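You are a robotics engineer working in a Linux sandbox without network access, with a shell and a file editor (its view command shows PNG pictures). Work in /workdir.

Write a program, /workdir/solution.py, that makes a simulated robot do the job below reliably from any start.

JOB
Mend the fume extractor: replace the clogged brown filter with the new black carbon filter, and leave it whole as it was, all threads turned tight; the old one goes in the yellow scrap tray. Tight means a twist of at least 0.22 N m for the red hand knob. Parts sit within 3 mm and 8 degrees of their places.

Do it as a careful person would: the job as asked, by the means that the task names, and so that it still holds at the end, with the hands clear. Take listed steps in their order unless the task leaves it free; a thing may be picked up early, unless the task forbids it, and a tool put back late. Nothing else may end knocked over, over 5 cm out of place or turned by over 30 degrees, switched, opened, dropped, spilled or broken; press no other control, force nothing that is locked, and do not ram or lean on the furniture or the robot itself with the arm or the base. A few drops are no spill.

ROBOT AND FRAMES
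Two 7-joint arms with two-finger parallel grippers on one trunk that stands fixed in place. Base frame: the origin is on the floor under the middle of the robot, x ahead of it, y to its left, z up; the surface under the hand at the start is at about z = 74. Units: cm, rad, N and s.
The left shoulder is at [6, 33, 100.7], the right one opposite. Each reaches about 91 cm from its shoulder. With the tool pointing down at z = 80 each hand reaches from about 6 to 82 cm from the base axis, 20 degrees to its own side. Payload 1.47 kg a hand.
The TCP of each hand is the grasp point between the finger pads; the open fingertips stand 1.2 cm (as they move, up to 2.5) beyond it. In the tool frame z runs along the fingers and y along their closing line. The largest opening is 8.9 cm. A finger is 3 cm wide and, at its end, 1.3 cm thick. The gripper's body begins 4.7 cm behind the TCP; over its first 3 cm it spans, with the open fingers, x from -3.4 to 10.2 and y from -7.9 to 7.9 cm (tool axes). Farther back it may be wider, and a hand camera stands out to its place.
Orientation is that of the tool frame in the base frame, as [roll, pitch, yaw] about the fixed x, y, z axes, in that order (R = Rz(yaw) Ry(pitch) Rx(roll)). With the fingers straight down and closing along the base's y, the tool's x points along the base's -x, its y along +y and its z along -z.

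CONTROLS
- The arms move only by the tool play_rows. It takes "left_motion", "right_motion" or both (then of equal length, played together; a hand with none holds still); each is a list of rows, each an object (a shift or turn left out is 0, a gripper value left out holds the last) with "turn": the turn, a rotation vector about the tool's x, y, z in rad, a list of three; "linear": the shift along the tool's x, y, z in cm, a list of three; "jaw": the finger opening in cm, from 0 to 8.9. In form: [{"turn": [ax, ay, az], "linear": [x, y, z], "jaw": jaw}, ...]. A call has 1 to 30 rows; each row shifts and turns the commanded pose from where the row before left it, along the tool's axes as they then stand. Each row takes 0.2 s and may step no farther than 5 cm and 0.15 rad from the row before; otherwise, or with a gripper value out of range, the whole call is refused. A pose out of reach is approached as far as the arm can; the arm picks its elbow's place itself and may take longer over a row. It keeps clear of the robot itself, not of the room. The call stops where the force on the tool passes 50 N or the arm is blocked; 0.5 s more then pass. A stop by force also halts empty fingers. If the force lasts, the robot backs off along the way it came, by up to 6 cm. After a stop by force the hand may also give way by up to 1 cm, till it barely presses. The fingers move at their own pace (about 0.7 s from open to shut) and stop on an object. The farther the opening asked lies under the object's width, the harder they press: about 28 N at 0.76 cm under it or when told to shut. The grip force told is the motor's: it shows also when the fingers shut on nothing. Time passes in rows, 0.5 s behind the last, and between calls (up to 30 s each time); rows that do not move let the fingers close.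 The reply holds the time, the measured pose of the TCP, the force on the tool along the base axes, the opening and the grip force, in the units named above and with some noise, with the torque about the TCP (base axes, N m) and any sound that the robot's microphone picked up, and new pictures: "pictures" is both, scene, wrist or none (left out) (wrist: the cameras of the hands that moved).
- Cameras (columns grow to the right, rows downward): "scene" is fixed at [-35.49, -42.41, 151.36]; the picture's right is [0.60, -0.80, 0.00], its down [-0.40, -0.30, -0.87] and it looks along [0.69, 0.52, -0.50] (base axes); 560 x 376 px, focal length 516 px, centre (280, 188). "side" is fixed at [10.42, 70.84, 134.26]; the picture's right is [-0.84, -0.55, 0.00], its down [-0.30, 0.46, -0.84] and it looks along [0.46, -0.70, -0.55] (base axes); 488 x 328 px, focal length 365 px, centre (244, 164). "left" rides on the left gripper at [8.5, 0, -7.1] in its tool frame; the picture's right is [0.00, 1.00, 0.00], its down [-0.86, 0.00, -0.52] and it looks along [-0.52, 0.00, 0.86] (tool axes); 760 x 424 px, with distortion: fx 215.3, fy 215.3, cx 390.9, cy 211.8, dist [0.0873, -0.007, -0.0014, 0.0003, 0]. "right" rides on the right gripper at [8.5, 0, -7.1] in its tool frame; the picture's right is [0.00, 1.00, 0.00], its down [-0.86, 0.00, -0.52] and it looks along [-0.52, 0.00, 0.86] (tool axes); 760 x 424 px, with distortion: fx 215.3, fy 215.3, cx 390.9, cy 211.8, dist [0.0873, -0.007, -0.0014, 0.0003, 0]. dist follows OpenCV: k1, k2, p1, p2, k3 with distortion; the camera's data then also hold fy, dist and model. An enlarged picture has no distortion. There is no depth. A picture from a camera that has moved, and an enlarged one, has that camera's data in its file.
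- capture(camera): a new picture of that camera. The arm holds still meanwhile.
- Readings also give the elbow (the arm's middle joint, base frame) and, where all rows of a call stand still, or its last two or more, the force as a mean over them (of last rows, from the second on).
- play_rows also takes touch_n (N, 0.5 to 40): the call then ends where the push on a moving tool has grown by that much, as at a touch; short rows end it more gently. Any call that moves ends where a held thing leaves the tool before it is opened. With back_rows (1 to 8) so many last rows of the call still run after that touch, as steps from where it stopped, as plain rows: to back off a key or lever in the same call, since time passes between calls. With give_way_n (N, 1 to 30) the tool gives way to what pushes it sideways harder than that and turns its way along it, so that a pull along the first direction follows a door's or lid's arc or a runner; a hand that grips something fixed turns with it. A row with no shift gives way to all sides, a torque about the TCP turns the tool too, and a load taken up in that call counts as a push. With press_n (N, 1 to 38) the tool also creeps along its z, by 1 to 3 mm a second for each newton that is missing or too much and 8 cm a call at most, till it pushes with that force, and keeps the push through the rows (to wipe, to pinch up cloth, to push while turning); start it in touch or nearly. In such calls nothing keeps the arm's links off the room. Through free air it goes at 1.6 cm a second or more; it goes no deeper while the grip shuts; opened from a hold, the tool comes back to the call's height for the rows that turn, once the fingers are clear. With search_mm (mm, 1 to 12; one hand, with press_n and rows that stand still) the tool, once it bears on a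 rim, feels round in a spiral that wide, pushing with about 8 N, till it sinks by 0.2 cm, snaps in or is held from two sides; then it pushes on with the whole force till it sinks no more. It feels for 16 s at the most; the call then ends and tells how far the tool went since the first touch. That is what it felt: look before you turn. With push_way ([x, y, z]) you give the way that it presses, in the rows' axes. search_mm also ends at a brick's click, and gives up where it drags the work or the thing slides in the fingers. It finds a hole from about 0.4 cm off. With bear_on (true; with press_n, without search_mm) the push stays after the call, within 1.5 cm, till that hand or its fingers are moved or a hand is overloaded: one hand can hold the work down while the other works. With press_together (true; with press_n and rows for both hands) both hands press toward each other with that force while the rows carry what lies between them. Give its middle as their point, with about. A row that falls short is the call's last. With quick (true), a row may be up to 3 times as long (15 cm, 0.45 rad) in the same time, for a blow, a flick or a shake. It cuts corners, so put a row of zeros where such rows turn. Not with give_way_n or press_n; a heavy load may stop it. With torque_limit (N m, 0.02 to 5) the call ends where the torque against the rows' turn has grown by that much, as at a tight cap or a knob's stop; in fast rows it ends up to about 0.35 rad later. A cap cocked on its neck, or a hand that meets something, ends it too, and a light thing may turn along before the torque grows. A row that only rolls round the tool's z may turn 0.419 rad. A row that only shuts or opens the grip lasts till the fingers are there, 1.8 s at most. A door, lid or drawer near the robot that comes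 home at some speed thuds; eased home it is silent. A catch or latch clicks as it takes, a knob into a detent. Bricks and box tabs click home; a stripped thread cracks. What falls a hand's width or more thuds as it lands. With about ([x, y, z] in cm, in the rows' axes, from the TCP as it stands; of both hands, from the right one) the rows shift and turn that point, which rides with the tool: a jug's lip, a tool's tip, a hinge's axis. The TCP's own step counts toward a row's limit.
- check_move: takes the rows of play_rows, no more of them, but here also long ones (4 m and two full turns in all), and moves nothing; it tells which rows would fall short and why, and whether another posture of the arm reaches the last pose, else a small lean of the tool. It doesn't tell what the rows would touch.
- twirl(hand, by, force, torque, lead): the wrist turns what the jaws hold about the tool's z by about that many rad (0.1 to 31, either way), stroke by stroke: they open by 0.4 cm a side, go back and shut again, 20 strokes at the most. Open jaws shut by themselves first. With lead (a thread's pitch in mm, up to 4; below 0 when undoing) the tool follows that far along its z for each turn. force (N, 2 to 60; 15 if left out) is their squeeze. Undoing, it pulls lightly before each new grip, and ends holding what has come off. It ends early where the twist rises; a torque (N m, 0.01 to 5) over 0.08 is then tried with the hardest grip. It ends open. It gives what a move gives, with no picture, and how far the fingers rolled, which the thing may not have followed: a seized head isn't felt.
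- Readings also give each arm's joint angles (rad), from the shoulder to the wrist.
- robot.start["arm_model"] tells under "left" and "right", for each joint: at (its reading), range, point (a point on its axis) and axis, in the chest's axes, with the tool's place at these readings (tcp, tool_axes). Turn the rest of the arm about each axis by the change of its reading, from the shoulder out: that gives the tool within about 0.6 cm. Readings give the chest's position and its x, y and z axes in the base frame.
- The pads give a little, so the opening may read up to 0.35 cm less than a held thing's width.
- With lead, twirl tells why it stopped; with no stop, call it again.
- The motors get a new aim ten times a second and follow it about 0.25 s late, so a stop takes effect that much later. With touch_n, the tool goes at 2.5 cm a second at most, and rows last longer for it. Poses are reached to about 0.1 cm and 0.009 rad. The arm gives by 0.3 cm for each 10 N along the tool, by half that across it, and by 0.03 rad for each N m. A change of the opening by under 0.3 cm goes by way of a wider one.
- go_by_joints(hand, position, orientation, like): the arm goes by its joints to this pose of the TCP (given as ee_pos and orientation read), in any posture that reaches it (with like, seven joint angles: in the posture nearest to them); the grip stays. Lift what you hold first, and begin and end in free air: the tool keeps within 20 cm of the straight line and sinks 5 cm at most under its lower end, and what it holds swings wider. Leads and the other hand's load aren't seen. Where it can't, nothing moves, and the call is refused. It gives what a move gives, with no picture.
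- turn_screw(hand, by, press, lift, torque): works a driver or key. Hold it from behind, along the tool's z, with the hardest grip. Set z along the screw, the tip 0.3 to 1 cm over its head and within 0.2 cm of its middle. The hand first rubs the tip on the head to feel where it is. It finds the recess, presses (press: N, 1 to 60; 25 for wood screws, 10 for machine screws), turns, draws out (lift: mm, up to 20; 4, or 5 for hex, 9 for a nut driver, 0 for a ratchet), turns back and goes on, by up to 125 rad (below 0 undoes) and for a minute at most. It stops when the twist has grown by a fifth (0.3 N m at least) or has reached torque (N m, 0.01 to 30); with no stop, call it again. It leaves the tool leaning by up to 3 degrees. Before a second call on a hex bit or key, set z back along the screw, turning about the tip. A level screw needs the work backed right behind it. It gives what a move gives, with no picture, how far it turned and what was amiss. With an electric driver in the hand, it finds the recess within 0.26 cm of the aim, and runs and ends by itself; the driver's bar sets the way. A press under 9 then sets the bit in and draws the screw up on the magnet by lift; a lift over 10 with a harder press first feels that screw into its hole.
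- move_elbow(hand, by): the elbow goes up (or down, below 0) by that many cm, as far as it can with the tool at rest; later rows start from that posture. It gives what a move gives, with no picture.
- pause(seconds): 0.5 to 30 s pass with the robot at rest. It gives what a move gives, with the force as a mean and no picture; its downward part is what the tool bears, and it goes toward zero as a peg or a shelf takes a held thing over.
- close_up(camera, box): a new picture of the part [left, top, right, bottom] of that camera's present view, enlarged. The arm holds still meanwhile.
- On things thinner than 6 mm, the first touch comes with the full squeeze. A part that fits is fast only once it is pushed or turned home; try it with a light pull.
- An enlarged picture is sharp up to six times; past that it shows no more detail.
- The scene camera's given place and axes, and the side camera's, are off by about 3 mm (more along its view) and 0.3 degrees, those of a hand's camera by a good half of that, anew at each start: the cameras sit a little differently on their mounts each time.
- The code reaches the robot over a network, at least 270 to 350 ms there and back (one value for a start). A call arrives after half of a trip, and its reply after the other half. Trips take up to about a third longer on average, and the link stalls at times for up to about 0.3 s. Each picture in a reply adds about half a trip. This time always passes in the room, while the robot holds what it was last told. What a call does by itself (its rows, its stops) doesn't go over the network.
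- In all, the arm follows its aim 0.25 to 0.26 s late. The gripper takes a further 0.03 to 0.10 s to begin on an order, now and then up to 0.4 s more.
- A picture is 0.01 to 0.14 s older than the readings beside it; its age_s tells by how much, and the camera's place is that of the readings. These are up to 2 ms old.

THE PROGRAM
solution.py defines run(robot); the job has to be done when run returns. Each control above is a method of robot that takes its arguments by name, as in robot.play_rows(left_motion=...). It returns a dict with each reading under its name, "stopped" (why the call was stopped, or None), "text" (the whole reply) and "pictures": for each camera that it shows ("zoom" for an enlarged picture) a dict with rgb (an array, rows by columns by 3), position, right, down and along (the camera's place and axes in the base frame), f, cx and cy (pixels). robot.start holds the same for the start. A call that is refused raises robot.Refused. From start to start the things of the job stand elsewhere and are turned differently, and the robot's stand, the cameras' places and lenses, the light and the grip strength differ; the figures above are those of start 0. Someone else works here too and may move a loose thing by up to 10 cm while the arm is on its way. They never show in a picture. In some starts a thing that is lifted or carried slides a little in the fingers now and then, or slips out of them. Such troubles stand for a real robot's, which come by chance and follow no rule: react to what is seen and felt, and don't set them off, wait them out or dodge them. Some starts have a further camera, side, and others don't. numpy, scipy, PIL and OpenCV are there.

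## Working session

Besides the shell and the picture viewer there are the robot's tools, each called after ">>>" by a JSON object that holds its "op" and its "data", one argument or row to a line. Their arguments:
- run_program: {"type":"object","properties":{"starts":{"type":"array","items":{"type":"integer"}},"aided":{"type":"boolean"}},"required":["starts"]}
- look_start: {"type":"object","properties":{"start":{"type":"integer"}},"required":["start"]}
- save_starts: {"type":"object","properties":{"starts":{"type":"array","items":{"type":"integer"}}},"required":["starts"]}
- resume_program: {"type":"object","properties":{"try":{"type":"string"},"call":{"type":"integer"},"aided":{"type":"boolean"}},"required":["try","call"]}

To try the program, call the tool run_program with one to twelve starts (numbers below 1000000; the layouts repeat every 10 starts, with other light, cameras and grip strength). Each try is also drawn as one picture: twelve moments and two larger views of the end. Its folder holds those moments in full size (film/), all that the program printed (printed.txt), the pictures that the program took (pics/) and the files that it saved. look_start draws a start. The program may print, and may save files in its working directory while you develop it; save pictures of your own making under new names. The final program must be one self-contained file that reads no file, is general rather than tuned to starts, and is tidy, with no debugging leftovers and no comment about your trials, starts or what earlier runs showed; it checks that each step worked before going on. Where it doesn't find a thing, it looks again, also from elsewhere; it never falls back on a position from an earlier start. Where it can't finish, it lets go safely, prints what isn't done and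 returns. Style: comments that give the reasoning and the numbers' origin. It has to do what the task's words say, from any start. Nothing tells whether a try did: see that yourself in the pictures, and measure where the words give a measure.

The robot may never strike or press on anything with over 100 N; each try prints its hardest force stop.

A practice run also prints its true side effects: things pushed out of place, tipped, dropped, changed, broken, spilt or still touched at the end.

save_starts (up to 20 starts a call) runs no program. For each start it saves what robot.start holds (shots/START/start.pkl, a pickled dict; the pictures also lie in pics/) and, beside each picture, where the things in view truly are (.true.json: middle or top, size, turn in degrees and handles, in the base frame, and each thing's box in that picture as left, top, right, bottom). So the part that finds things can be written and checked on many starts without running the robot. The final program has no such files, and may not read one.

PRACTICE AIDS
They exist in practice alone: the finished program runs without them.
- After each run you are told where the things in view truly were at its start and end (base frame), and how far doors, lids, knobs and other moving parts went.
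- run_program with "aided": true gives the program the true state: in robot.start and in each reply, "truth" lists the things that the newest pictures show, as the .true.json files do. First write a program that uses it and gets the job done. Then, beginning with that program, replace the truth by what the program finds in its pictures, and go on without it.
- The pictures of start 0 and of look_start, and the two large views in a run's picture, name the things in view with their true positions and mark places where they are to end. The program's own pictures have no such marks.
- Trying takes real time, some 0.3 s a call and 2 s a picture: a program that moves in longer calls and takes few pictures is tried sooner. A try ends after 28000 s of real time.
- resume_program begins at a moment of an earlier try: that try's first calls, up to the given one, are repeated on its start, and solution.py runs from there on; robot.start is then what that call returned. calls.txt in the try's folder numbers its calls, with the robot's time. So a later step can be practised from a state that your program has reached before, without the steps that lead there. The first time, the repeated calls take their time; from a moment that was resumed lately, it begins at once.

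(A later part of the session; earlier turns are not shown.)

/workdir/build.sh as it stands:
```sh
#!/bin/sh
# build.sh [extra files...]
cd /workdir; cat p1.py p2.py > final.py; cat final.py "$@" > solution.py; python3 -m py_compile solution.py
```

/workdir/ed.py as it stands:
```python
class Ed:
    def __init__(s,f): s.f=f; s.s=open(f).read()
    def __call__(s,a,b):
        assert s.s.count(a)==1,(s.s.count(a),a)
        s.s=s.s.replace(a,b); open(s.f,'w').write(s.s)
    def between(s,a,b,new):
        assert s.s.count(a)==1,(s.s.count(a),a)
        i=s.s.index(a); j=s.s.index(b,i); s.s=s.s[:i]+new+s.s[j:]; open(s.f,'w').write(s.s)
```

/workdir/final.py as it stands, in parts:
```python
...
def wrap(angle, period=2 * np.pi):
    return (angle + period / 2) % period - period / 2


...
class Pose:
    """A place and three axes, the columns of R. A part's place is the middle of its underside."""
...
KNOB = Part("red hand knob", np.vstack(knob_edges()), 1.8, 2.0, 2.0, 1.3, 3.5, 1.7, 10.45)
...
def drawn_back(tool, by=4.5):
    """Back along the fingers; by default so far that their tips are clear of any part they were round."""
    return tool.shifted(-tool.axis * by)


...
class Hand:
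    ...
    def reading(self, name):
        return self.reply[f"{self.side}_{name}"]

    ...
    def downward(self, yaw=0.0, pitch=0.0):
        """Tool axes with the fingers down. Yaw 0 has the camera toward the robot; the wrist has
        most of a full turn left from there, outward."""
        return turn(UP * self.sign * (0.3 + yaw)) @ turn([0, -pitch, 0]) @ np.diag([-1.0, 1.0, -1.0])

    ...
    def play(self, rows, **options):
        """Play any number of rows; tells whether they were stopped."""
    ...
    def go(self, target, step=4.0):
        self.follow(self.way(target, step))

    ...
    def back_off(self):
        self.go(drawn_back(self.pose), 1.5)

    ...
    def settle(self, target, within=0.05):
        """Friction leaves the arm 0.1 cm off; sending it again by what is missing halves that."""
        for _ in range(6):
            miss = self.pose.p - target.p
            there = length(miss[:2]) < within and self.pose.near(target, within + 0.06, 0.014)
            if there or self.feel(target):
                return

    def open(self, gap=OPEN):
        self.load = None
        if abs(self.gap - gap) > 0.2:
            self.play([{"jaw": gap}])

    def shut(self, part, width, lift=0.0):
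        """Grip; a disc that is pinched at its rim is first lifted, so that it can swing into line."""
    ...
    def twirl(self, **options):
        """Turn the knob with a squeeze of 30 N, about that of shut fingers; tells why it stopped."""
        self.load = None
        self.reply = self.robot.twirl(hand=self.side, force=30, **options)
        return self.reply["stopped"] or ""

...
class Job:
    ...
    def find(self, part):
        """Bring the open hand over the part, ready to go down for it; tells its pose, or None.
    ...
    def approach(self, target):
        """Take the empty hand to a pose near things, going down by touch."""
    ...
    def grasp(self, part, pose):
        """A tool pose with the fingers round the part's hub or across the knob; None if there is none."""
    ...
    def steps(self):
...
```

```bash
cd /workdir && d=$(ls -d runs/*_start130 | tail -1); cut -c1-260 $d/trace.txt | grep -v "^right\|^chest\|^left_[ejo]"; d=$(ls -d runs/*_start131 | tail -1); cut -c1-260 $d/trace.txt | grep "twirl\|step\|END\|after"
```

```text
twirl {'by': -31, 'lead': -1.0} ['clock: 141.0', 'fingers rolled: -17.977', 'strokes: 6'] [0.02, -0.03, 0.01] [(-139.0, 85.7)]
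twirl {'by': -31, 'lead': -1.0} ['clock: 204.4', 'fingers rolled: -12.915', 'strokes: 5'] [0.01, 0.0, 0.0] [(-118.0, 85.9)]
twirl {'by': -31, 'lead': -1.0} ['clock: 250.4', 'fingers rolled: -9.425', 'strokes: 4', 'stopped: it has come off its thread and is still held'] [0.01, -0.02, 0.01] [(61.0, 86.7)]
twirl {'by': 31, 'lead': 1.0, 'torque': 0.35} ['clock: 556.2', 'fingers rolled: 16.406', 'strokes: 6'] [-0.04, -0.02, 0.0] [(-143.0, 85.8)]
twirl {'by': 31, 'lead': 1.0, 'torque': 0.35} ['clock: 622.1', 'fingers rolled: 15.708', 'strokes: 6'] [-0.01, 0.03, -0.04] [(36.0, 85.5)]
twirl {'by': 31, 'lead': 1.0, 'torque': 0.35} ['clock: 660.6', 'fingers rolled: 5.62', 'strokes: 4', 'stopped: the twist at the wrist rose to the torque asked for'] [-0.01, -0.01, 0.01] [(45.0, 85.4)]
END [(45.0, 85.4)]
clock: 685.8
left_ft_force: [-1.5, 1.0, 0.7]
left_mean force: [0.06, 0.19, 0.35]
left_torque: [-0.27, -0.29, -0.04]
left_finger_gap: 3.57
left_grip_force: 27.3
left joints allow a turn about the tool's z of: [4.538, -2.618]
clock: 688.6
left_ft_force: [-0.5, 1.2, 1.1]
left_mean force: [-0.23, 0.19, 0.63]
left_torque: [-0.27, -0.3, -0.07]
left_finger_gap: 3.57
left_grip_force: 28.0
  step -0.14 hand    45.3 knob [(53.0, 85.4)] twist -0.11 [-0.2, -0.09, -0.09, -0.06] F [-0.5, 1.1, 0.2]
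  step -0.14 hand    53.5 knob [(61.0, 85.5)] twist -0.07 [-0.07, -0.07, -0.07, -0.07] F [-1.6, 1.1, -3.3]
  step -0.14 hand    61.5 knob [(69.0, 85.5)] twist -0.08 [-0.15, -0.07, -0.06, -0.05] F [0.6, -0.5, -0.4]
  step -0.14 hand    69.5 knob [(77.0, 85.5)] twist -0.05 [-0.1, -0.04, -0.04, -0.03] F [-1.1, -0.2, 0.6]
  step -0.14 hand    77.6 knob [(85.0, 85.5)] twist -0.03 [-0.09, -0.01, -0.01, -0.02] F [0.4, 0.1, 0.1]
  step -0.14 hand    85.4 knob [(93.0, 85.5)] twist -0.01 [-0.04, 0.0, -0.02, 0.03] F [-0.9, 0.4, -0.1]
  step -0.14 hand    93.5 knob [(101.0, 85.5)] twist +0.01 [-0.02, 0.03, 0.01, 0.03] F [0.2, 0.7, -0.6]
  step -0.14 hand   101.5 knob [(109.0, 85.5)] twist -0.02 [0.01, -0.03, -0.02, -0.03] F [-0.3, -0.3, -0.2]
  step -0.14 hand   109.7 knob [(117.0, 85.5)] twist +0.02 [-0.01, 0.03, 0.04, 0.03] F [-1.0, 0.6, 0.3]
  step -0.14 hand   117.6 knob [(125.0, 85.5)] twist -0.01 [-0.01, 0.0, 0.0, -0.02] F [-0.4, 0.2, 0.0]
  step -0.14 hand   125.7 knob [(133.0, 85.5)] twist +0.01 [-0.02, 0.03, 0.03, 0.01] F [0.6, -0.7, -0.6]
  step -0.14 hand   133.6 knob [(141.0, 85.5)] twist +0.01 [-0.03, 0.04, 0.02, 0.02] F [0.4, 0.0, 0.6]
  step -0.14 hand   141.7 knob [(149.0, 85.5)] twist -0.01 [-0.06, 0.03, 0.01, -0.04] F [0.1, 0.5, 0.1]
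  step -0.14 hand   149.7 knob [(157.0, 85.5)] twist -0.01 [-0.01, 0.0, -0.03, -0.01] F [-0.1, -0.1, -0.8]
  step +0.09 hand   144.9 knob [(152.0, 85.5)] twist -0.01 [0.0, 0.0, -0.02, 0.0] F [-0.5, -0.1, 0.0]
  step +0.09 hand   139.5 knob [(147.0, 85.5)] twist -0.01 [0.01, 0.0, -0.04, -0.02] F [0.3, 0.7, 0.4]
  step +0.09 hand   134.4 knob [(142.0, 85.5)] twist +0.01 [0.03, 0.01, 0.02, -0.01] F [-0.1, 0.1, -0.1]
  step +0.09 hand   129.3 knob [(137.0, 85.5)] twist +0.01 [0.03, 0.01, 0.01, 0.0] F [-0.1, 0.5, -0.4]
  step +0.09 hand   123.8 knob [(132.0, 85.5)] twist -0.00 [0.04, -0.02, -0.01, -0.02] F [1.9, -2.8, -0.1]
  step +0.09 hand   118.9 knob [(127.0, 85.5)] twist -0.02 [-0.04, -0.03, -0.01, -0.01] F [-0.6, 0.5, -0.3]
  step +0.09 hand   113.7 knob [(121.0, 85.5)] twist +0.02 [0.04, 0.03, 0.01, 0.0] F [0.2, 0.1, -0.1]
  step +0.09 hand   108.5 knob [(116.0, 85.5)] twist +0.01 [0.03, 0.0, -0.01, 0.02] F [0.1, 0.0, -0.3]
  step +0.09 hand   103.3 knob [(111.0, 85.5)] twist -0.01 [0.03, -0.02, -0.01, -0.02] F [0.3, 0.0, -0.4]
  step +0.09 hand    98.3 knob [(106.0, 85.5)] twist +0.01 [0.04, -0.02, 0.01, 0.0] F [0.2, -0.2, 0.3]
  step +0.09 hand    93.0 knob [(101.0, 85.5)] twist +0.01 [0.01, 0.02, -0.01, 0.04] F [-0.6, -0.8, -0.4]
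  step +0.09 hand    87.9 knob [(96.0, 85.5)] twist +0.01 [0.03, 0.0, 0.02, -0.01] F [0.0, 0.1, 0.1]
  step +0.09 hand    82.5 knob [(90.0, 85.5)] twist -0.01 [0.04, -0.03, -0.04, 0.0] F [-0.3, 0.4, 0.6]
  step +0.09 hand    77.8 knob [(86.0, 85.5)] twist +0.06 [0.07, 0.07, 0.05, 0.04] F [0.4, 0.4, 0.8]
  step +0.09 hand    72.6 knob [(81.0, 85.5)] twist +0.04 [0.05, 0.04, 0.05, 0.01] F [-0.4, 0.3, -0.5]
  step +0.09 hand    67.5 knob [(75.0, 85.5)] twist +0.05 [0.12, 0.01, 0.03, 0.04] F [-0.6, -0.3, -0.1]
  step +0.09 hand    62.4 knob [(70.0, 85.5)] twist +0.07 [0.1, 0.07, 0.07, 0.05] F [0.1, 0.0, 0.2]
  step +0.09 hand    56.7 knob [(65.0, 85.5)] twist +0.06 [0.15, 0.05, 0.08, -0.03] F [-1.9, 0.7, -0.3]
  step +0.09 hand    51.8 knob [(60.0, 85.4)] twist +0.04 [0.14, 0.04, 0.03, -0.05] F [-0.5, 0.6, 0.3]
  step +0.09 hand    46.6 knob [(56.0, 85.4)] twist +0.04 [0.13, 0.13, 0.01, -0.12] F [0.3, -0.3, 0.7]
  step +0.09 hand    41.4 knob [(53.0, 85.4)] twist -0.01 [0.22, -0.02, -0.09, -0.14] F [-1.3, 1.3, -0.4]
  step +0.09 hand    36.4 knob [(50.0, 85.4)] twist +0.01 [0.29, -0.08, 0.0, -0.15] F [4.6, -2.1, 0.9]
  step +0.09 hand    31.0 knob [(46.0, 85.4)] twist +0.03 [0.36, -0.15, -0.06, -0.02] F [-1.0, -0.2, -0.2]
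  step +0.09 hand    25.9 knob [(41.0, 85.4)] twist +0.26 [0.25, 0.31, 0.28, 0.21] F [-2.8, 1.4, -0.7]
  step +0.09 hand    20.9 knob [(37.0, 85.4)] twist -0.01 [-0.01, 0.05, 0.07, -0.15] F [0.2, -0.6, 0.0]
  step +0.09 hand    15.8 knob [(32.0, 85.4)] twist +0.30 [0.6, 0.5, 0.17, -0.05] F [1.3, -0.5, 0.4]
  step +0.09 hand    10.7 knob [(28.0, 85.4)] twist +0.37 [0.62, 0.47, 0.04, 0.35] F [-0.1, 0.1, 0.1]
  step +0.09 hand     5.6 knob [(23.0, 85.4)] twist +0.40 [0.67, 0.57, 0.15, 0.23] F [-0.2, -1.2, 0.6]
  step +0.09 hand     0.3 knob [(22.0, 85.4)] twist +0.25 [0.49, 0.15, 0.27, 0.1] F [2.4, -0.3, -1.0]
  step +0.09 hand    -4.8 knob [(22.0, 85.4)] twist +0.29 [0.44, 0.34, 0.28, 0.08] F [0.4, -0.6, -0.7]
  step +0.09 hand   -10.1 knob [(22.0, 85.4)] twist +0.10 [0.46, -0.05, 0.1, -0.11] F [-0.1, -0.3, 0.3]
  step +0.09 hand   -15.3 knob [(22.0, 85.4)] twist +0.09 [0.36, 0.05, -0.11, 0.07] F [2.3, -0.8, 0.4]
  step +0.09 hand   -20.6 knob [(22.0, 85.4)] twist -0.08 [0.17, -0.19, -0.13, -0.19] F [0.3, 0.1, 0.6]
  step +0.09 hand   -25.4 knob [(21.0, 85.4)] twist +0.30 [0.54, 0.47, 0.43, -0.24] F [0.7, -0.5, 0.8]
  step +0.09 hand   -30.5 knob [(18.0, 85.4)] twist +0.24 [0.68, 0.07, -0.06, 0.26] F [0.2, -0.3, 0.7]
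  step +0.09 hand   -35.9 knob [(18.0, 85.4)] twist +0.19 [0.33, 0.2, 0.34, -0.1] F [-1.2, -0.6, 0.3]
after [(18.0, 85.4)]
twirl {'by': -31, 'lead': -1.0} ['clock: 145.7', 'fingers rolled: -16.057', 'strokes: 6'] [-0.04, 0.0, 0.02] [(109.0, 85.7)]
twirl {'by': -31, 'lead': -1.0} ['clock: 221.4', 'fingers rolled: -16.232', 'strokes: 6'] [-0.01, 0.01, 0.03] [(-41.0, 86.0)]
twirl {'by': -31, 'lead': -1.0} ['clock: 253.6', 'fingers rolled: -6.283', 'strokes: 3', 'stopped: it has come off its thread and is still held'] [0.03, -0.01, 0.0] [(-41.0, 86.6)]
twirl {'by': 31, 'lead': 1.0, 'torque': 0.35} ['clock: 574.1', 'fingers rolled: 21.118', 'strokes: 7'] [0.01, -0.03, -0.02] [(138.0, 85.7)]
twirl {'by': 31, 'lead': 1.0, 'torque': 0.35} ['clock: 639.5', 'fingers rolled: 15.882', 'strokes: 6'] [0.04, -0.02, 0.01] [(-54.0, 85.5)]
twirl {'by': 31, 'lead': 1.0, 'torque': 0.35} ['clock: 666.1', 'fingers rolled: 1.501', 'strokes: 3', 'stopped: the twist at the wrist rose to the torque asked for'] [-0.01, -0.01, 0.01] [(-142.0, 85.4)]
END [(-142.0, 85.4)]
  step -0.14 hand    56.1 knob [(-139.0, 85.4)] twist -0.15 [-0.39, -0.31, 0.01, 0.08] F [0.0, 3.8, -0.1]
  step -0.14 hand    64.2 knob [(-131.0, 85.4)] twist -0.09 [-0.44, 0.0, -0.06, 0.15] F [-1.5, 1.9, -1.9]
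  step -0.14 hand    72.4 knob [(-123.0, 85.4)] twist -0.04 [-0.29, 0.11, -0.06, 0.06] F [-2.4, -0.7, 0.6]
  step -0.14 hand    80.4 knob [(-115.0, 85.4)] twist -0.06 [-0.17, 0.01, -0.06, -0.01] F [-2.4, -0.7, 0.4]
  step -0.14 hand    88.3 knob [(-107.0, 85.4)] twist -0.02 [-0.13, -0.03, 0.03, 0.04] F [0.0, 0.0, -1.7]
  step -0.14 hand    96.4 knob [(-99.0, 85.5)] twist -0.01 [-0.08, 0.02, -0.01, 0.02] F [0.5, 3.8, -0.2]
  step -0.14 hand   104.2 knob [(-91.0, 85.5)] twist -0.01 [-0.03, 0.02, -0.05, 0.0] F [-4.0, 1.9, 0.5]
  step -0.14 hand   112.5 knob [(-83.0, 85.5)] twist -0.02 [-0.04, 0.0, -0.03, -0.01] F [-1.6, 3.5, 0.0]
  step -0.14 hand   120.2 knob [(-75.0, 85.5)] twist -0.03 [-0.02, -0.04, -0.03, -0.04] F [-3.9, 2.3, 0.2]
  step -0.14 hand   128.2 knob [(-67.0, 85.5)] twist -0.01 [0.01, 0.01, -0.04, -0.01] F [-0.4, 2.8, -1.6]
  step -0.14 hand   136.5 knob [(-59.0, 85.5)] twist -0.03 [0.02, 0.01, -0.06, -0.07] F [-2.7, 2.4, -0.2]
  step -0.14 hand   144.6 knob [(-51.0, 85.5)] twist +0.01 [-0.01, 0.01, 0.02, 0.0] F [-3.3, 1.8, 0.3]
  step -0.14 hand   152.3 knob [(-43.0, 85.5)] twist -0.01 [-0.01, -0.01, 0.02, -0.03] F [-3.1, 1.9, 0.9]
  step -0.14 hand   160.5 knob [(-35.0, 85.5)] twist -0.01 [-0.06, 0.01, -0.02, 0.01] F [-2.8, 2.1, 0.2]
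  step +0.09 hand   155.5 knob [(-40.0, 85.5)] twist +0.01 [0.01, 0.0, 0.04, 0.0] F [-2.8, 0.4, -0.9]
  step +0.09 hand   150.3 knob [(-45.0, 85.5)] twist +0.01 [0.05, 0.02, 0.01, -0.04] F [-1.8, 3.0, 0.2]
  step +0.09 hand   145.4 knob [(-50.0, 85.5)] twist +0.02 [0.05, 0.01, 0.03, -0.02] F [-2.1, 2.4, 0.4]
  step +0.09 hand   140.0 knob [(-55.0, 85.5)] twist -0.01 [-0.02, -0.01, -0.01, -0.01] F [-3.6, 2.8, 0.1]
  step +0.09 hand   134.9 knob [(-60.0, 85.5)] twist -0.02 [0.01, -0.02, -0.03, -0.03] F [-4.3, 2.8, 0.8]
  step +0.09 hand   129.7 knob [(-65.0, 85.5)] twist -0.01 [0.02, -0.01, -0.05, -0.01] F [-2.3, 3.5, 0.6]
  step +0.09 hand   124.7 knob [(-70.0, 85.5)] twist -0.01 [0.02, -0.01, -0.01, -0.05] F [-2.1, 2.3, -0.8]
  step +0.09 hand   119.4 knob [(-76.0, 85.5)] twist +0.01 [0.05, -0.01, 0.02, 0.0] F [-2.0, 2.4, -0.2]
  step +0.09 hand   114.1 knob [(-81.0, 85.5)] twist +0.02 [0.03, 0.04, -0.01, 0.03] F [-1.8, 3.0, -0.1]
  step +0.09 hand   109.1 knob [(-86.0, 85.5)] twist +0.01 [0.04, -0.04, 0.03, 0.03] F [-3.0, 1.7, 0.5]
  step +0.09 hand   104.0 knob [(-91.0, 85.5)] twist +0.03 [0.11, 0.02, 0.0, 0.0] F [-5.1, 2.2, 0.2]
  step +0.09 hand    98.8 knob [(-96.0, 85.5)] twist +0.06 [0.13, 0.02, 0.05, 0.05] F [-0.8, 2.5, -0.6]
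  step +0.09 hand    93.7 knob [(-101.0, 85.5)] twist +0.05 [0.09, 0.02, 0.06, 0.04] F [-3.4, 2.0, -0.3]
  step +0.09 hand    88.5 knob [(-107.0, 85.4)] twist +0.07 [0.15, 0.04, 0.06, 0.04] F [-3.0, 2.5, -0.4]
  step +0.09 hand    83.2 knob [(-112.0, 85.4)] twist +0.09 [0.2, 0.06, 0.01, 0.07] F [-2.3, 2.5, 0.1]
  step +0.09 hand    78.3 knob [(-117.0, 85.4)] twist +0.09 [0.27, 0.09, -0.02, 0.03] F [-2.3, 2.7, -0.3]
  step +0.09 hand    73.0 knob [(-122.0, 85.4)] twist +0.09 [0.14, 0.11, 0.09, 0.02] F [1.8, -0.1, 0.4]
  step +0.09 hand    67.9 knob [(-127.0, 85.4)] twist +0.09 [0.37, 0.12, -0.19, 0.07] F [-1.8, 0.6, 1.6]
  step +0.09 hand    62.8 knob [(-131.0, 85.4)] twist +0.03 [0.19, -0.07, 0.11, -0.12] F [0.0, -1.6, -0.2]
  step +0.09 hand    57.4 knob [(-136.0, 85.4)] twist +0.15 [0.52, -0.23, -0.09, 0.39] F [-1.6, 0.3, -1.8]
  step +0.09 hand    52.5 knob [(-141.0, 85.4)] twist +0.26 [0.37, 0.07, 0.21, 0.38] F [0.8, 3.7, -4.3]
  step +0.09 hand    47.4 knob [(-146.0, 85.4)] twist +0.30 [0.71, 0.04, 0.26, 0.21] F [0.5, -1.5, -3.5]
  step +0.09 hand    42.3 knob [(-150.0, 85.4)] twist +0.32 [0.72, 0.47, -0.11, 0.22] F [-1.3, 1.9, -3.9]
  step +0.09 hand    37.2 knob [(-154.0, 85.4)] twist +0.57 [0.79, 0.72, 0.49, 0.27] F [-1.8, 1.2, -2.3]
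  step +0.09 hand    32.0 knob [(-157.0, 85.4)] twist +0.50 [0.67, 0.42, 0.58, 0.32] F [0.6, 0.4, -6.0]
  step +0.09 hand    26.7 knob [(-158.0, 85.4)] twist +0.28 [0.61, 0.21, 0.4, -0.08] F [-1.8, 0.0, -5.2]
  step +0.09 hand    21.3 knob [(-158.0, 85.4)] twist +0.18 [0.51, 0.4, -0.07, -0.11] F [-0.5, -2.7, -6.0]
  step +0.09 hand    16.0 knob [(-158.0, 85.4)] twist +0.23 [0.43, 0.33, 0.2, -0.02] F [1.7, -0.2, -6.2]
  step +0.09 hand    10.6 knob [(-158.0, 85.4)] twist +0.07 [0.18, 0.05, 0.12, -0.07] F [-1.2, -2.5, -3.3]
  step +0.09 hand     6.0 knob [(-158.0, 85.4)] twist +0.20 [0.43, 0.15, -0.09, 0.29] F [2.4, -1.3, -7.3]
  step +0.09 hand     1.2 knob [(-161.0, 85.4)] twist +0.40 [0.74, 0.42, 0.23, 0.21] F [2.6, 1.1, -4.4]
  step +0.09 hand    -4.3 knob [(-162.0, 85.4)] twist +0.30 [0.66, 0.07, 0.36, 0.1] F [0.6, -0.6, -6.6]
  step +0.09 hand    -9.6 knob [(-162.0, 85.4)] twist +0.25 [0.53, 0.53, 0.05, -0.12] F [-3.9, -0.6, -3.5]
  step +0.09 hand   -14.9 knob [(-162.0, 85.4)] twist +0.15 [0.42, -0.07, 0.02, 0.23] F [1.8, -0.3, -4.7]
  step +0.09 hand   -20.2 knob [(-162.0, 85.4)] twist +0.08 [0.29, 0.2, -0.16, -0.01] F [1.1, -2.7, -3.9]
  step +0.09 hand   -25.3 knob [(-162.0, 85.4)] twist +0.20 [0.42, 0.21, 0.18, -0.02] F [2.1, -4.6, -5.3]
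after [(-162.0, 85.4)]
```

```bash
cd /workdir && cat > ex9.py <<'EOF'


def run(robot):
    job = Job(robot); out = open('trace.txt', 'w')
    def log(*a): print(*a, file=out, flush=True)
    def knob():
        return [t['yaw'] for t in robot.capture(camera=job.hand.side)['truth'] if 'knob' in t['name']][0]
    def past(): return round(-np.degrees(wrap(np.radians(knob() + 90))))
    for _, step in job.steps()[:2]: step()
    hand = job.hand
    pose = job.find(KNOB); grasp = job.grasp(KNOB, pose)
    mid = Pose(grasp.p, hand.downward(1.6))
    job.approach(drawn_back(mid)); job.approach(mid); hand.settle(mid); hand.shut(KNOB, KNOB.width)
    log('grip', hand.reading('grip_force'), 'start', past())
    def loosen(to):
        a = -np.radians(past() - to); n = int(abs(a) / 0.1) + 1
        hand.play([{'turn': [0, 0, a / n]}] * n)
    for k in range(6):
        hand.play([{'turn': [0, 0, -0.12]}]); log('  back', past(), hand.reading('torque')[2])
    for limit in (0.08, 0.15, 0.22, 0.3, 0.4) * 2:
        loosen(-50)
        for _ in range(5):
            if hand.play([{'turn': [0, 0, 0.025]}] * 30, torque_limit=limit): break
        log('limit', limit, 'past', past(), hand.reading('torque')[2])
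    for T in (0.35, 0.5, 0.35, 0.5, 0.35, 0.5):
        hand.open(); hand.settle(Pose(grasp.p, hand.pose.R)); hand.go(mid); hand.settle(mid); hand.shut(KNOB, KNOB.width)
        loosen(-60); hand.open(); hand.go(grasp); hand.settle(grasp)
        r = hand.twirl(by=31, lead=1.0, torque=T)
        log('twirl', T, 'past', past(), r, [l for l in hand.reply['text'].split('\n') if l.startswith(('fingers', 'strokes', 'sound'))])
    hand.back_off()
EOF
./build.sh ex9.py
```

```text
(no output)
```

>>> {"op": "run_program", "data": {
  "starts": [128,125,130,133],
  "aided": true
}}

```text
start 128: the program ran to its end; ended at 464 s after 198 calls; force stops 0; side effects: none; picture: runs/034_start128/film.png
truly, at the start (base frame, cm): black carbon filter middle [43.0, -20.6, 75.3], turned 82.0 degrees; wire guard middle [60.5, -9.0, 83.0], turned -90.0 degrees; red hand knob middle [60.5, -9.0, 85.5], turned -90.0 degrees; clogged brown filter middle [60.5, -9.0, 81.9], turned -90.0 degrees; fume scrap top [46.5, 7.5, 74.4], turned -90.0 degrees; yellow scrap tray middle [46.5, 7.5, 75.5], turned -90.0 degrees; brown probe block middle [39.7, -40.5, 75.2], turned -84.0 degrees; brown probe block middle [39.7, -45.3, 75.2], turned -90.0 degrees; brown probe block middle [39.7, -50.1, 75.2], turned -83.0 degrees; clear press plate middle [48.5, -50.0, 75.6], turned -90.0 degrees; white end stop middle [58.0, -43.0, 75.6], turned -90.0 degrees
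truly, at the end (base frame, cm): black carbon filter middle [43.0, -20.6, 75.3], turned 82.0 degrees; wire guard middle [60.5, -9.0, 83.0], turned -90.0 degrees; red hand knob middle [60.5, -9.0, 85.4], turned -145.0 degrees; clogged brown filter middle [60.5, -9.0, 81.9], turned -90.0 degrees; fume scrap top [46.5, 7.5, 74.4], turned -90.0 degrees; leaflet middle [79.8, -17.8, 87.3], turned -89.0 degrees; yellow scrap tray middle [46.5, 7.5, 75.5], turned -90.0 degrees; white end stop middle [58.0, -43.0, 75.6], turned -90.0 degrees; white end stop middle [66.2, -44.0, 75.6], turned 90.0 degrees; brown probe block middle [39.7, -40.5, 75.2], turned -84.0 degrees; brown probe block middle [39.7, -45.3, 75.2], turned -90.0 degrees

start 125: the program ran to its end; ended at 537 s after 190 calls; force stops 0; side effects: none; picture: runs/034_start125/film.png
truly, at the start (base frame, cm): black carbon filter middle [52.7, 1.2, 75.3], turned 111.0 degrees; wire guard middle [65.5, 11.0, 83.0], turned -90.0 degrees; red hand knob middle [65.5, 11.0, 85.5], turned -90.0 degrees; clogged brown filter middle [65.5, 11.0, 81.9], turned -90.0 degrees; fume scrap top [51.5, 27.5, 74.4], turned -90.0 degrees; yellow scrap tray middle [51.5, 27.5, 75.5], turned -90.0 degrees; brown probe block middle [44.7, -20.5, 75.2], turned -84.0 degrees; brown probe block middle [44.7, -25.3, 75.2], turned -90.0 degrees
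truly, at the end (base frame, cm): black carbon filter middle [52.7, 1.2, 75.3], turned 111.0 degrees; wire guard middle [65.5, 11.0, 83.0], turned -90.0 degrees; red hand knob middle [65.5, 11.0, 85.4], turned -129.0 degrees; clogged brown filter middle [65.5, 11.0, 81.9], turned -90.0 degrees; fume scrap top [51.5, 27.5, 74.4], turned -90.0 degrees; leaflet middle [85.2, 5.3, 87.3], turned -96.0 degrees; yellow scrap tray middle [51.5, 27.5, 75.5], turned -90.0 degrees; white end stop middle [63.0, -23.0, 75.6], turned -90.0 degrees; white end stop middle [71.2, -24.0, 75.6], turned 90.0 degrees; brown probe block middle [44.7, -44.5, 75.2], turned -92.0 degrees; brown probe block middle [44.7, -39.7, 75.2], turned -89.0 degrees; brown probe block middle [44.7, -34.9, 75.2], turned -96.0 degrees; brown probe block middle [44.7, -20.5, 75.2], turned -84.0 degrees; brown probe block middle [44.7, -30.1, 75.2], turned -83.0 degrees; sample strip middle [53.5, -51.5, 75.5], turned -90.0 degrees; brown probe block middle [44.7, -25.3, 75.2], turned -90.0 degrees

start 130: the program ran to its end; ended at 522 s after 189 calls; force stops 0; side effects: none; picture: runs/034_start130/film.png
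truly, at the start (base frame, cm): black carbon filter middle [47.7, -1.9, 75.3], turned 130.0 degrees; wire guard middle [60.5, 11.0, 83.0], turned -90.0 degrees; red hand knob middle [60.5, 11.0, 85.5], turned -90.0 degrees; clogged brown filter middle [60.5, 11.0, 81.9], turned -90.0 degrees; fume scrap top [46.5, 27.5, 74.4], turned -90.0 degrees; brown probe block middle [39.7, -20.5, 75.2], turned -84.0 degrees; yellow scrap tray middle [46.5, 27.5, 75.5], turned -90.0 degrees; brown probe block middle [39.7, -25.3, 75.2], turned -90.0 degrees; brown probe block middle [39.7, -30.1, 75.2], turned -83.0 degrees; white end stop middle [58.0, -23.0, 75.6], turned -90.0 degrees; clear press plate middle [48.5, -30.0, 75.6], turned -90.0 degrees; brown probe block middle [39.7, -34.9, 75.2], turned -96.0 degrees
truly, at the end (base frame, cm): black carbon filter middle [47.7, -1.9, 75.3], turned 130.0 degrees; wire guard middle [60.5, 11.0, 83.0], turned -90.0 degrees; red hand knob middle [60.5, 11.0, 85.4], turned -125.0 degrees; clogged brown filter middle [60.5, 11.0, 81.9], turned -90.0 degrees; fume scrap top [46.5, 27.5, 74.4], turned -90.0 degrees; leaflet middle [82.0, 10.9, 87.3], turned -102.0 degrees; yellow scrap tray middle [46.5, 27.5, 75.5], turned -90.0 degrees; white end stop middle [58.0, -23.0, 75.6], turned -90.0 degrees; brown probe block middle [39.7, -44.5, 75.2], turned -92.0 degrees; brown probe block middle [39.7, -39.7, 75.2], turned -89.0 degrees; white end stop middle [66.2, -24.0, 75.6], turned 90.0 degrees; brown probe block middle [39.7, -34.9, 75.2], turned -96.0 degrees; brown probe block middle [39.7, -30.1, 75.2], turned -83.0 degrees; brown probe block middle [39.7, -20.5, 75.2], turned -84.0 degrees; sample strip middle [48.5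, -51.5, 75.5], turned -90.0 degrees; brown probe block middle [39.7, -25.3, 75.2], turned -90.0 degrees

start 133: the program ran to its end; ended at 548 s after 198 calls; force stops 0; side effects: none; picture: runs/034_start133/film.png
truly, at the start (base frame, cm): black carbon filter middle [46.8, -7.8, 75.3], turned -49.0 degrees; wire guard middle [55.5, 6.0, 83.0], turned -90.0 degrees; red hand knob middle [55.5, 6.0, 85.5], turned -90.0 degrees; clogged brown filter middle [55.5, 6.0, 81.9], turned -90.0 degrees; fume scrap top [41.5, 22.5, 74.4], turned -90.0 degrees; brown probe block middle [34.7, -25.5, 75.2], turned -84.0 degrees; brown probe block middle [34.7, -30.3, 75.2], turned -90.0 degrees; yellow scrap tray middle [41.5, 22.5, 75.5], turned -90.0 degrees; white end stop middle [53.0, -28.0, 75.6], turned -90.0 degrees; clear press plate middle [43.5, -35.0, 75.6], turned -90.0 degrees; brown probe block middle [34.7, -35.1, 75.2], turned -83.0 degrees; white end stop middle [61.2, -29.0, 75.6], turned 90.0 degrees
truly, at the end (base frame, cm): black carbon filter middle [46.8, -7.8, 75.3], turned -49.0 degrees; wire guard middle [55.5, 6.0, 83.0], turned -90.0 degrees; red hand knob middle [55.5, 6.0, 85.4], turned -126.0 degrees; clogged brown filter middle [55.5, 6.0, 81.9], turned -90.0 degrees; fume scrap top [41.5, 22.5, 74.4], turned -90.0 degrees; leaflet middle [76.1, 8.0, 87.3], turned -84.0 degrees; yellow scrap tray middle [41.5, 22.5, 75.5], turned -90.0 degrees; brown probe block middle [34.7, -44.7, 75.2], turned -89.0 degrees; brown probe block middle [34.7, -49.5, 75.2], turned -92.0 degrees; brown probe block middle [34.7, -39.9, 75.2], turned -96.0 degrees; white end stop middle [53.0, -28.0, 75.6], turned -90.0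 degrees; brown probe block middle [34.7, -35.1, 75.2], turned -83.0 degrees; white end stop middle [61.2, -29.0, 75.6], turned 90.0 degrees; brown probe block middle [34.7, -30.3, 75.2], turned -90.0 degrees; clear press plate middle [43.5, -35.0, 75.6], turned -90.0 degrees; sample strip middle [43.5, -56.5, 75.5], turned -90.0 degrees
```

```bash
cd /workdir; for d in runs/034_*; do echo == $d; cut -c1-200 $d/trace.txt | tr '\n' ';' | sed 's/;limit 0.08/\nlimit 0.08/g; s/;twirl/\ntwirl/g'; echo; done
```

```text
== runs/034_start125
grip 28.3 start 0;  back -7 -0.12;  back -13 -0.07;  back -21 0.01;  back -28 -0.01;  back -34 -0.01;  back -41 -0.03
limit 0.08 past -13 -0.03;limit 0.15 past 6 -0.06;limit 0.22 past 14 -0.09;limit 0.3 past 22 0.07;limit 0.4 past 28 -0.03
limit 0.08 past -11 -0.06;limit 0.15 past 10 -0.03;limit 0.22 past 15 -0.01;limit 0.3 past 22 0.13;limit 0.4 past 28 -0.23
twirl 0.35 past 29 the twist at the wrist rose to the torque asked for ['fingers rolled: 1.466', 'strokes: 3']
twirl 0.5 past 47 the twist at the wrist rose to the torque asked for ['fingers rolled: 1.571', 'strokes: 3']
twirl 0.35 past 27 the twist at the wrist rose to the torque asked for ['fingers rolled: 1.134', 'strokes: 3']
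twirl 0.5 past 35 the twist at the wrist rose to the torque asked for ['fingers rolled: 1.466', 'strokes: 3']
twirl 0.35 past 24 the twist at the wrist rose to the torque asked for ['fingers rolled: 1.03', 'strokes: 3']
twirl 0.5 past 39 the twist at the wrist rose to the torque asked for ['fingers rolled: 1.466', 'strokes: 3'];
== runs/034_start128
grip 27.9 start 0;  back -6 -0.1;  back -13 -0.07;  back -20 -0.07;  back -26 0.02;  back -33 0.05;  back -40 -0.05
limit 0.08 past -7 -0.06;limit 0.15 past 3 -0.1;limit 0.22 past 16 0.12;limit 0.3 past 23 -0.13;limit 0.4 past 29 -0.2
limit 0.08 past -10 -0.06;limit 0.15 past 9 -0.16;limit 0.22 past 12 0.01;limit 0.3 past 20 -0.09;limit 0.4 past 27 -0.18
twirl 0.35 past 32 the twist at the wrist rose to the torque asked for ['fingers rolled: 1.518', 'strokes: 3']
twirl 0.5 past 45 the twist at the wrist rose to the torque asked for ['fingers rolled: 1.518', 'strokes: 3']
twirl 0.35 past 40 the twist at the wrist rose to the torque asked for ['fingers rolled: 1.518', 'strokes: 3']
twirl 0.5 past 44 the twist at the wrist rose to the torque asked for ['fingers rolled: 1.518', 'strokes: 3']
twirl 0.35 past 57 the twist at the wrist rose to the torque asked for ['fingers rolled: 1.518', 'strokes: 3']
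twirl 0.5 past 55 the twist at the wrist rose to the torque asked for ['fingers rolled: 0.0', 'strokes: 2'];
== runs/034_start130
grip 28.2 start 0;  back -7 -0.12;  back -14 -0.05;  back -21 -0.03;  back -28 -0.05;  back -35 0.04;  back -42 0.0
limit 0.08 past -12 -0.01;limit 0.15 past 5 -0.15;limit 0.22 past 15 0.01;limit 0.3 past 20 -0.17;limit 0.4 past 29 -0.27
limit 0.08 past -7 -0.04;limit 0.15 past 13 -0.11;limit 0.22 past 16 0.03;limit 0.3 past 22 -0.27;limit 0.4 past 26 0.0
twirl 0.35 past 30 the twist at the wrist rose to the torque asked for ['fingers rolled: 1.484', 'strokes: 3']
twirl 0.5 past 49 the twist at the wrist rose to the torque asked for ['fingers rolled: 1.588', 'strokes: 3']
twirl 0.35 past 23 the twist at the wrist rose to the torque asked for ['fingers rolled: 0.035', 'strokes: 2']
twirl 0.5 past 43 the twist at the wrist rose to the torque asked for ['fingers rolled: 1.187', 'strokes: 3']
twirl 0.35 past 28 the twist at the wrist rose to the torque asked for ['fingers rolled: 1.169', 'strokes: 3']
twirl 0.5 past 35 the twist at the wrist rose to the torque asked for ['fingers rolled: 1.187', 'strokes: 3'];
== runs/034_start133
grip 27.7 start 0;  back -7 -0.1;  back -14 -0.07;  back -21 0.01;  back -28 -0.05;  back -34 -0.02;  back -42 0.08
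limit 0.08 past -13 -0.05;limit 0.15 past 10 -0.03;limit 0.22 past 12 -0.06;limit 0.3 past 22 -0.31;limit 0.4 past 25 0.13
limit 0.08 past -8 -0.07;limit 0.15 past 8 -0.16;limit 0.22 past 15 -0.01;limit 0.3 past 21 -0.12;limit 0.4 past 27 0.04
twirl 0.35 past 31 the twist at the wrist rose to the torque asked for ['fingers rolled: 1.484', 'strokes: 3']
twirl 0.5 past 41 the twist at the wrist rose to the torque asked for ['fingers rolled: 1.484', 'strokes: 3']
twirl 0.35 past 30 the twist at the wrist rose to the torque asked for ['fingers rolled: 1.012', 'strokes: 3']
twirl 0.5 past 39 the twist at the wrist rose to the torque asked for ['fingers rolled: 1.449', 'strokes: 3']
twirl 0.35 past 36 the twist at the wrist rose to the torque asked for ['fingers rolled: 0.995', 'strokes: 3']
twirl 0.5 past 36 the twist at the wrist rose to the torque asked for ['fingers rolled: 1.361', 'strokes: 3'];
```

```bash
cd /workdir && cat > ex10.py <<'EOF'


def run(robot):
    job = Job(robot)
    def past():
        k = [t['yaw'] for t in robot.capture(camera=job.hand.side)['truth'] if 'knob' in t['name']][0]
        return round(-np.degrees(wrap(np.radians(k + 90))))
    for _, step in job.steps()[:2]: step()
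    hand = job.hand
    pose = job.find(KNOB); grasp = job.grasp(KNOB, pose)
    job.approach(grasp); hand.settle(grasp)
    for T in (0.5, 0.7, 0.9, 1.5):
        hand.settle(Pose(grasp.p, hand.pose.R))
        r = hand.twirl(by=31, lead=1.0, torque=T)
        print('twirl', T, 'past', past(), [l for l in hand.reply['text'].split('\n') if not l.startswith(('right', 'left', 'chest'))])
    hand.back_off()
EOF
./build.sh ex10.py
```

```text
(no output)
```

>>> {"op": "run_program", "data": {
  "starts": [124,126,127,129],
  "aided": true
}}

```text
start 124: the program ran to its end; ended at 207 s after 73 calls; force stops 0; side effects: none; picture: runs/035_start124/film.png
truly, at the start (base frame, cm): black carbon filter middle [55.6, -19.8, 75.3], turned 151.0 degrees; wire guard middle [65.5, -4.0, 83.0], turned -90.0 degrees; red hand knob middle [65.5, -4.0, 85.5], turned -90.0 degrees; clogged brown filter middle [65.5, -4.0, 81.9], turned -90.0 degrees; fume scrap top [51.5, 12.5, 74.4], turned -90.0 degrees; yellow scrap tray middle [51.5, 12.5, 75.5], turned -90.0 degrees; brown probe block middle [44.7, -35.5, 75.2], turned -84.0 degrees; brown probe block middle [44.7, -40.3, 75.2], turned -90.0 degrees
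truly, at the end (base frame, cm): black carbon filter middle [55.6, -19.8, 75.3], turned 151.0 degrees; wire guard middle [65.5, -4.0, 83.0], turned -90.0 degrees; red hand knob middle [65.5, -4.0, 85.4], turned -152.0 degrees; clogged brown filter middle [65.5, -4.0, 81.9], turned -90.0 degrees; fume scrap top [51.5, 12.5, 74.4], turned -90.0 degrees; leaflet middle [86.6, -7.8, 87.3], turned -101.0 degrees; yellow scrap tray middle [51.5, 12.5, 75.5], turned -90.0 degrees; white end stop middle [63.0, -38.0, 75.6], turned -90.0 degrees; white end stop middle [71.2, -39.0, 75.6], turned 90.0 degrees; brown probe block middle [44.7, -35.5, 75.2], turned -84.0 degrees
twirl 0.5 past 33 ['clock: 89.6', 'fingers rolled: 0.471', 'strokes: 2', 'stopped: the twist at the wrist rose to the torque asked for']
twirl 0.7 past 48 ['clock: 110.6', 'fingers rolled: 0.017', 'strokes: 2', 'stopped: the twist at the wrist rose to the torque asked for']
twirl 0.9 past 61 ['clock: 174.0', 'fingers rolled: 9.582', 'strokes: 6', 'stopped: the twist at the wrist rose to the torque asked for']
twirl 1.5 past 62 ['clock: 204.8', 'fingers rolled: 2.583', 'strokes: 4', 'stopped: it turns too hard, or the strokes slip, at about 0.81 N m']

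start 126: the program ran to its end; ended at 233 s after 52 calls; force stops 0; side effects: none; picture: runs/035_start126/film.png
truly, at the start (base frame, cm): black carbon filter middle [42.8, -2.3, 75.3], turned 72.0 degrees; wire guard middle [55.5, 6.0, 83.0], turned -90.0 degrees; red hand knob middle [55.5, 6.0, 85.5], turned -90.0 degrees; clogged brown filter middle [55.5, 6.0, 81.9], turned -90.0 degrees; fume scrap top [41.5, 22.5, 74.4], turned -90.0 degrees; brown probe block middle [34.7, -25.5, 75.2], turned -84.0 degrees; yellow scrap tray middle [41.5, 22.5, 75.5], turned -90.0 degrees; brown probe block middle [34.7, -30.3, 75.2], turned -90.0 degrees; white end stop middle [53.0, -28.0, 75.6], turned -90.0 degrees; clear press plate middle [43.5, -35.0, 75.6], turned -90.0 degrees; brown probe block middle [34.7, -35.1, 75.2], turned -83.0 degrees; white end stop middle [61.2, -29.0, 75.6], turned 90.0 degrees
truly, at the end (base frame, cm): black carbon filter middle [42.8, -2.3, 75.3], turned 72.0 degrees; wire guard middle [55.5, 6.0, 83.0], turned -90.0 degrees; red hand knob middle [55.5, 6.0, 85.4], turned -154.0 degrees; clogged brown filter middle [55.5, 6.0, 81.9], turned -90.0 degrees; fume scrap top [41.5, 22.5, 74.4], turned -90.0 degrees; leaflet middle [78.2, 5.1, 87.3], turned -89.0 degrees; yellow scrap tray middle [41.5, 22.5, 75.5], turned -90.0 degrees; brown probe block middle [34.7, -44.7, 75.2], turned -89.0 degrees; brown probe block middle [34.7, -49.5, 75.2], turned -92.0 degrees; brown probe block middle [34.7, -39.9, 75.2], turned -96.0 degrees; white end stop middle [53.0, -28.0, 75.6], turned -90.0 degrees; brown probe block middle [34.7, -35.1, 75.2], turned -83.0 degrees; white end stop middle [61.2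, -29.0, 75.6], turned 90.0 degrees; brown probe block middle [34.7, -30.3, 75.2], turned -90.0 degrees; clear press plate middle [43.5, -35.0, 75.6], turned -90.0 degrees; sample strip middle [43.5, -56.5, 75.5], turned -90.0 degrees
twirl 0.5 past 37 ['clock: 83.6', 'fingers rolled: 0.628', 'strokes: 2', 'stopped: the twist at the wrist rose to the torque asked for']
twirl 0.7 past 54 ['clock: 98.3', 'fingers rolled: 0.175', 'strokes: 2', 'stopped: the twist at the wrist rose to the torque asked for']
twirl 0.9 past 62 ['clock: 160.3', 'fingers rolled: 13.963', 'strokes: 7']
twirl 1.5 past 64 ['clock: 230.8', 'fingers rolled: 8.168', 'strokes: 9']

start 127: the program ran to its end; ended at 180 s after 62 calls; force stops 0; side effects: none; picture: runs/035_start127/film.png
truly, at the start (base frame, cm): black carbon filter middle [45.7, -9.6, 75.3], turned 133.0 degrees; wire guard middle [60.5, -4.0, 83.0], turned -90.0 degrees; red hand knob middle [60.5, -4.0, 85.5], turned -90.0 degrees; clogged brown filter middle [60.5, -4.0, 81.9], turned -90.0 degrees; fume scrap top [46.5, 12.5, 74.4], turned -90.0 degrees; yellow scrap tray middle [46.5, 12.5, 75.5], turned -90.0 degrees; brown probe block middle [39.7, -35.5, 75.2], turned -84.0 degrees; brown probe block middle [39.7, -40.3, 75.2], turned -90.0 degrees
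truly, at the end (base frame, cm): black carbon filter middle [45.7, -9.6, 75.3], turned 133.0 degrees; wire guard middle [60.5, -4.0, 83.0], turned -90.0 degrees; red hand knob middle [60.5, -4.0, 85.4], turned -152.0 degrees; clogged brown filter middle [60.5, -4.0, 81.9], turned -90.0 degrees; fume scrap top [46.5, 12.5, 74.4], turned -90.0 degrees; leaflet middle [87.3, -5.1, 87.3], turned -78.0 degrees; yellow scrap tray middle [46.5, 12.5, 75.5], turned -90.0 degrees; white end stop middle [58.0, -38.0, 75.6], turned -90.0 degrees; white end stop middle [66.2, -39.0, 75.6], turned 90.0 degrees; brown probe block middle [39.7, -35.5, 75.2], turned -84.0 degrees
twirl 0.5 past 37 ['clock: 84.1', 'fingers rolled: 0.367', 'strokes: 2', 'stopped: the twist at the wrist rose to the torque asked for']
twirl 0.7 past 48 ['clock: 105.0', 'fingers rolled: 0.017', 'strokes: 2', 'stopped: the twist at the wrist rose to the torque asked for']
twirl 0.9 past 61 ['clock: 149.5', 'fingers rolled: 9.198', 'strokes: 5', 'stopped: the twist at the wrist rose to the torque asked for']
twirl 1.5 past 62 ['clock: 177.8', 'fingers rolled: 1.972', 'strokes: 4', 'stopped: it turns too hard, or the strokes slip, at about 0.83 N m']

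start 129: the program ran to its end; ended at 180 s after 67 calls; force stops 0; side effects: none; picture: runs/035_start129/film.png
truly, at the start (base frame, cm): black carbon filter middle [51.6, -22.7, 75.3], turned 94.0 degrees; wire guard middle [60.5, -4.0, 83.0], turned -90.0 degrees; red hand knob middle [60.5, -4.0, 85.5], turned -90.0 degrees; clogged brown filter middle [60.5, -4.0, 81.9], turned -90.0 degrees; fume scrap top [46.5, 12.5, 74.4], turned -90.0 degrees; yellow scrap tray middle [46.5, 12.5, 75.5], turned -90.0 degrees; brown probe block middle [39.7, -35.5, 75.2], turned -84.0 degrees; brown probe block middle [39.7, -40.3, 75.2], turned -90.0 degrees; brown probe block middle [39.7, -45.1, 75.2], turned -83.0 degrees; clear press plate middle [48.5, -45.0, 75.6], turned -90.0 degrees; white end stop middle [58.0, -38.0, 75.6], turned -90.0 degrees; brown probe block middle [39.7, -49.9, 75.2], turned -96.0 degrees
truly, at the end (base frame, cm): black carbon filter middle [51.6, -22.7, 75.3], turned 94.0 degrees; wire guard middle [60.5, -4.0, 83.0], turned -90.0 degrees; red hand knob middle [60.5, -4.0, 85.4], turned -146.0 degrees; clogged brown filter middle [60.5, -4.0, 81.9], turned -90.0 degrees; fume scrap top [46.5, 12.5, 74.4], turned -90.0 degrees; leaflet middle [83.6, -10.2, 87.3], turned -108.0 degrees; yellow scrap tray middle [46.5, 12.5, 75.5], turned -90.0 degrees; white end stop middle [58.0, -38.0, 75.6], turned -90.0 degrees; white end stop middle [66.2, -39.0, 75.6], turned 90.0 degrees; brown probe block middle [39.7, -35.5, 75.2], turned -84.0 degrees; brown probe block middle [39.7, -40.3, 75.2], turned -90.0 degrees
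twirl 0.5 past 37 ['clock: 86.5', 'fingers rolled: 0.471', 'strokes: 2', 'stopped: the twist at the wrist rose to the torque asked for']
twirl 0.7 past 51 ['clock: 107.4', 'fingers rolled: 0.017', 'strokes: 2', 'stopped: the twist at the wrist rose to the torque asked for']
twirl 0.9 past 53 ['clock: 138.4', 'fingers rolled: 5.917', 'strokes: 4', 'stopped: it turns too hard, or the strokes slip, at about 0.87 N m']
twirl 1.5 past 56 ['clock: 178.0', 'fingers rolled: 5.899', 'strokes: 5', 'stopped: it turns too hard, or the strokes slip, at about 0.77 N m']
```

```bash
cd /workdir && python3 - <<'EOF'
from ed import Ed
e = Ed('p2.py')
e('''TORQUE = 0.35  # N m; 0.22 is asked for, and the rest is margin for the sensor's noise
''', '''TORQUE = 0.5  # N m; 0.22 is asked for, the reading jitters by 0.2 under load, and the fingers slip at 0.8
''')
EOF
cp p2.py p2_v9.py; ./build.sh; cmp solution.py final.py && awk 'length>120' solution.py; diff runs/030_start130/solution.py solution.py; grep -n "open(\|truth\|import " solution.py | grep -v "hand.open\|def open"
```

```text
729c729
< TORQUE = 0.35  # N m; 0.22 is asked for, and the rest is margin for the sensor's noise
---
> TORQUE = 0.5  # N m; 0.22 is asked for, the reading jitters by 0.2 under load, and the fingers slip at 0.8
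16:from dataclasses import dataclass, field, replace
17:from itertools import islice
19:import cv2
20:import numpy as np
21:from scipy import ndimage
22:from scipy.optimize import least_squares
23:from scipy.spatial.transform import Rotation
```

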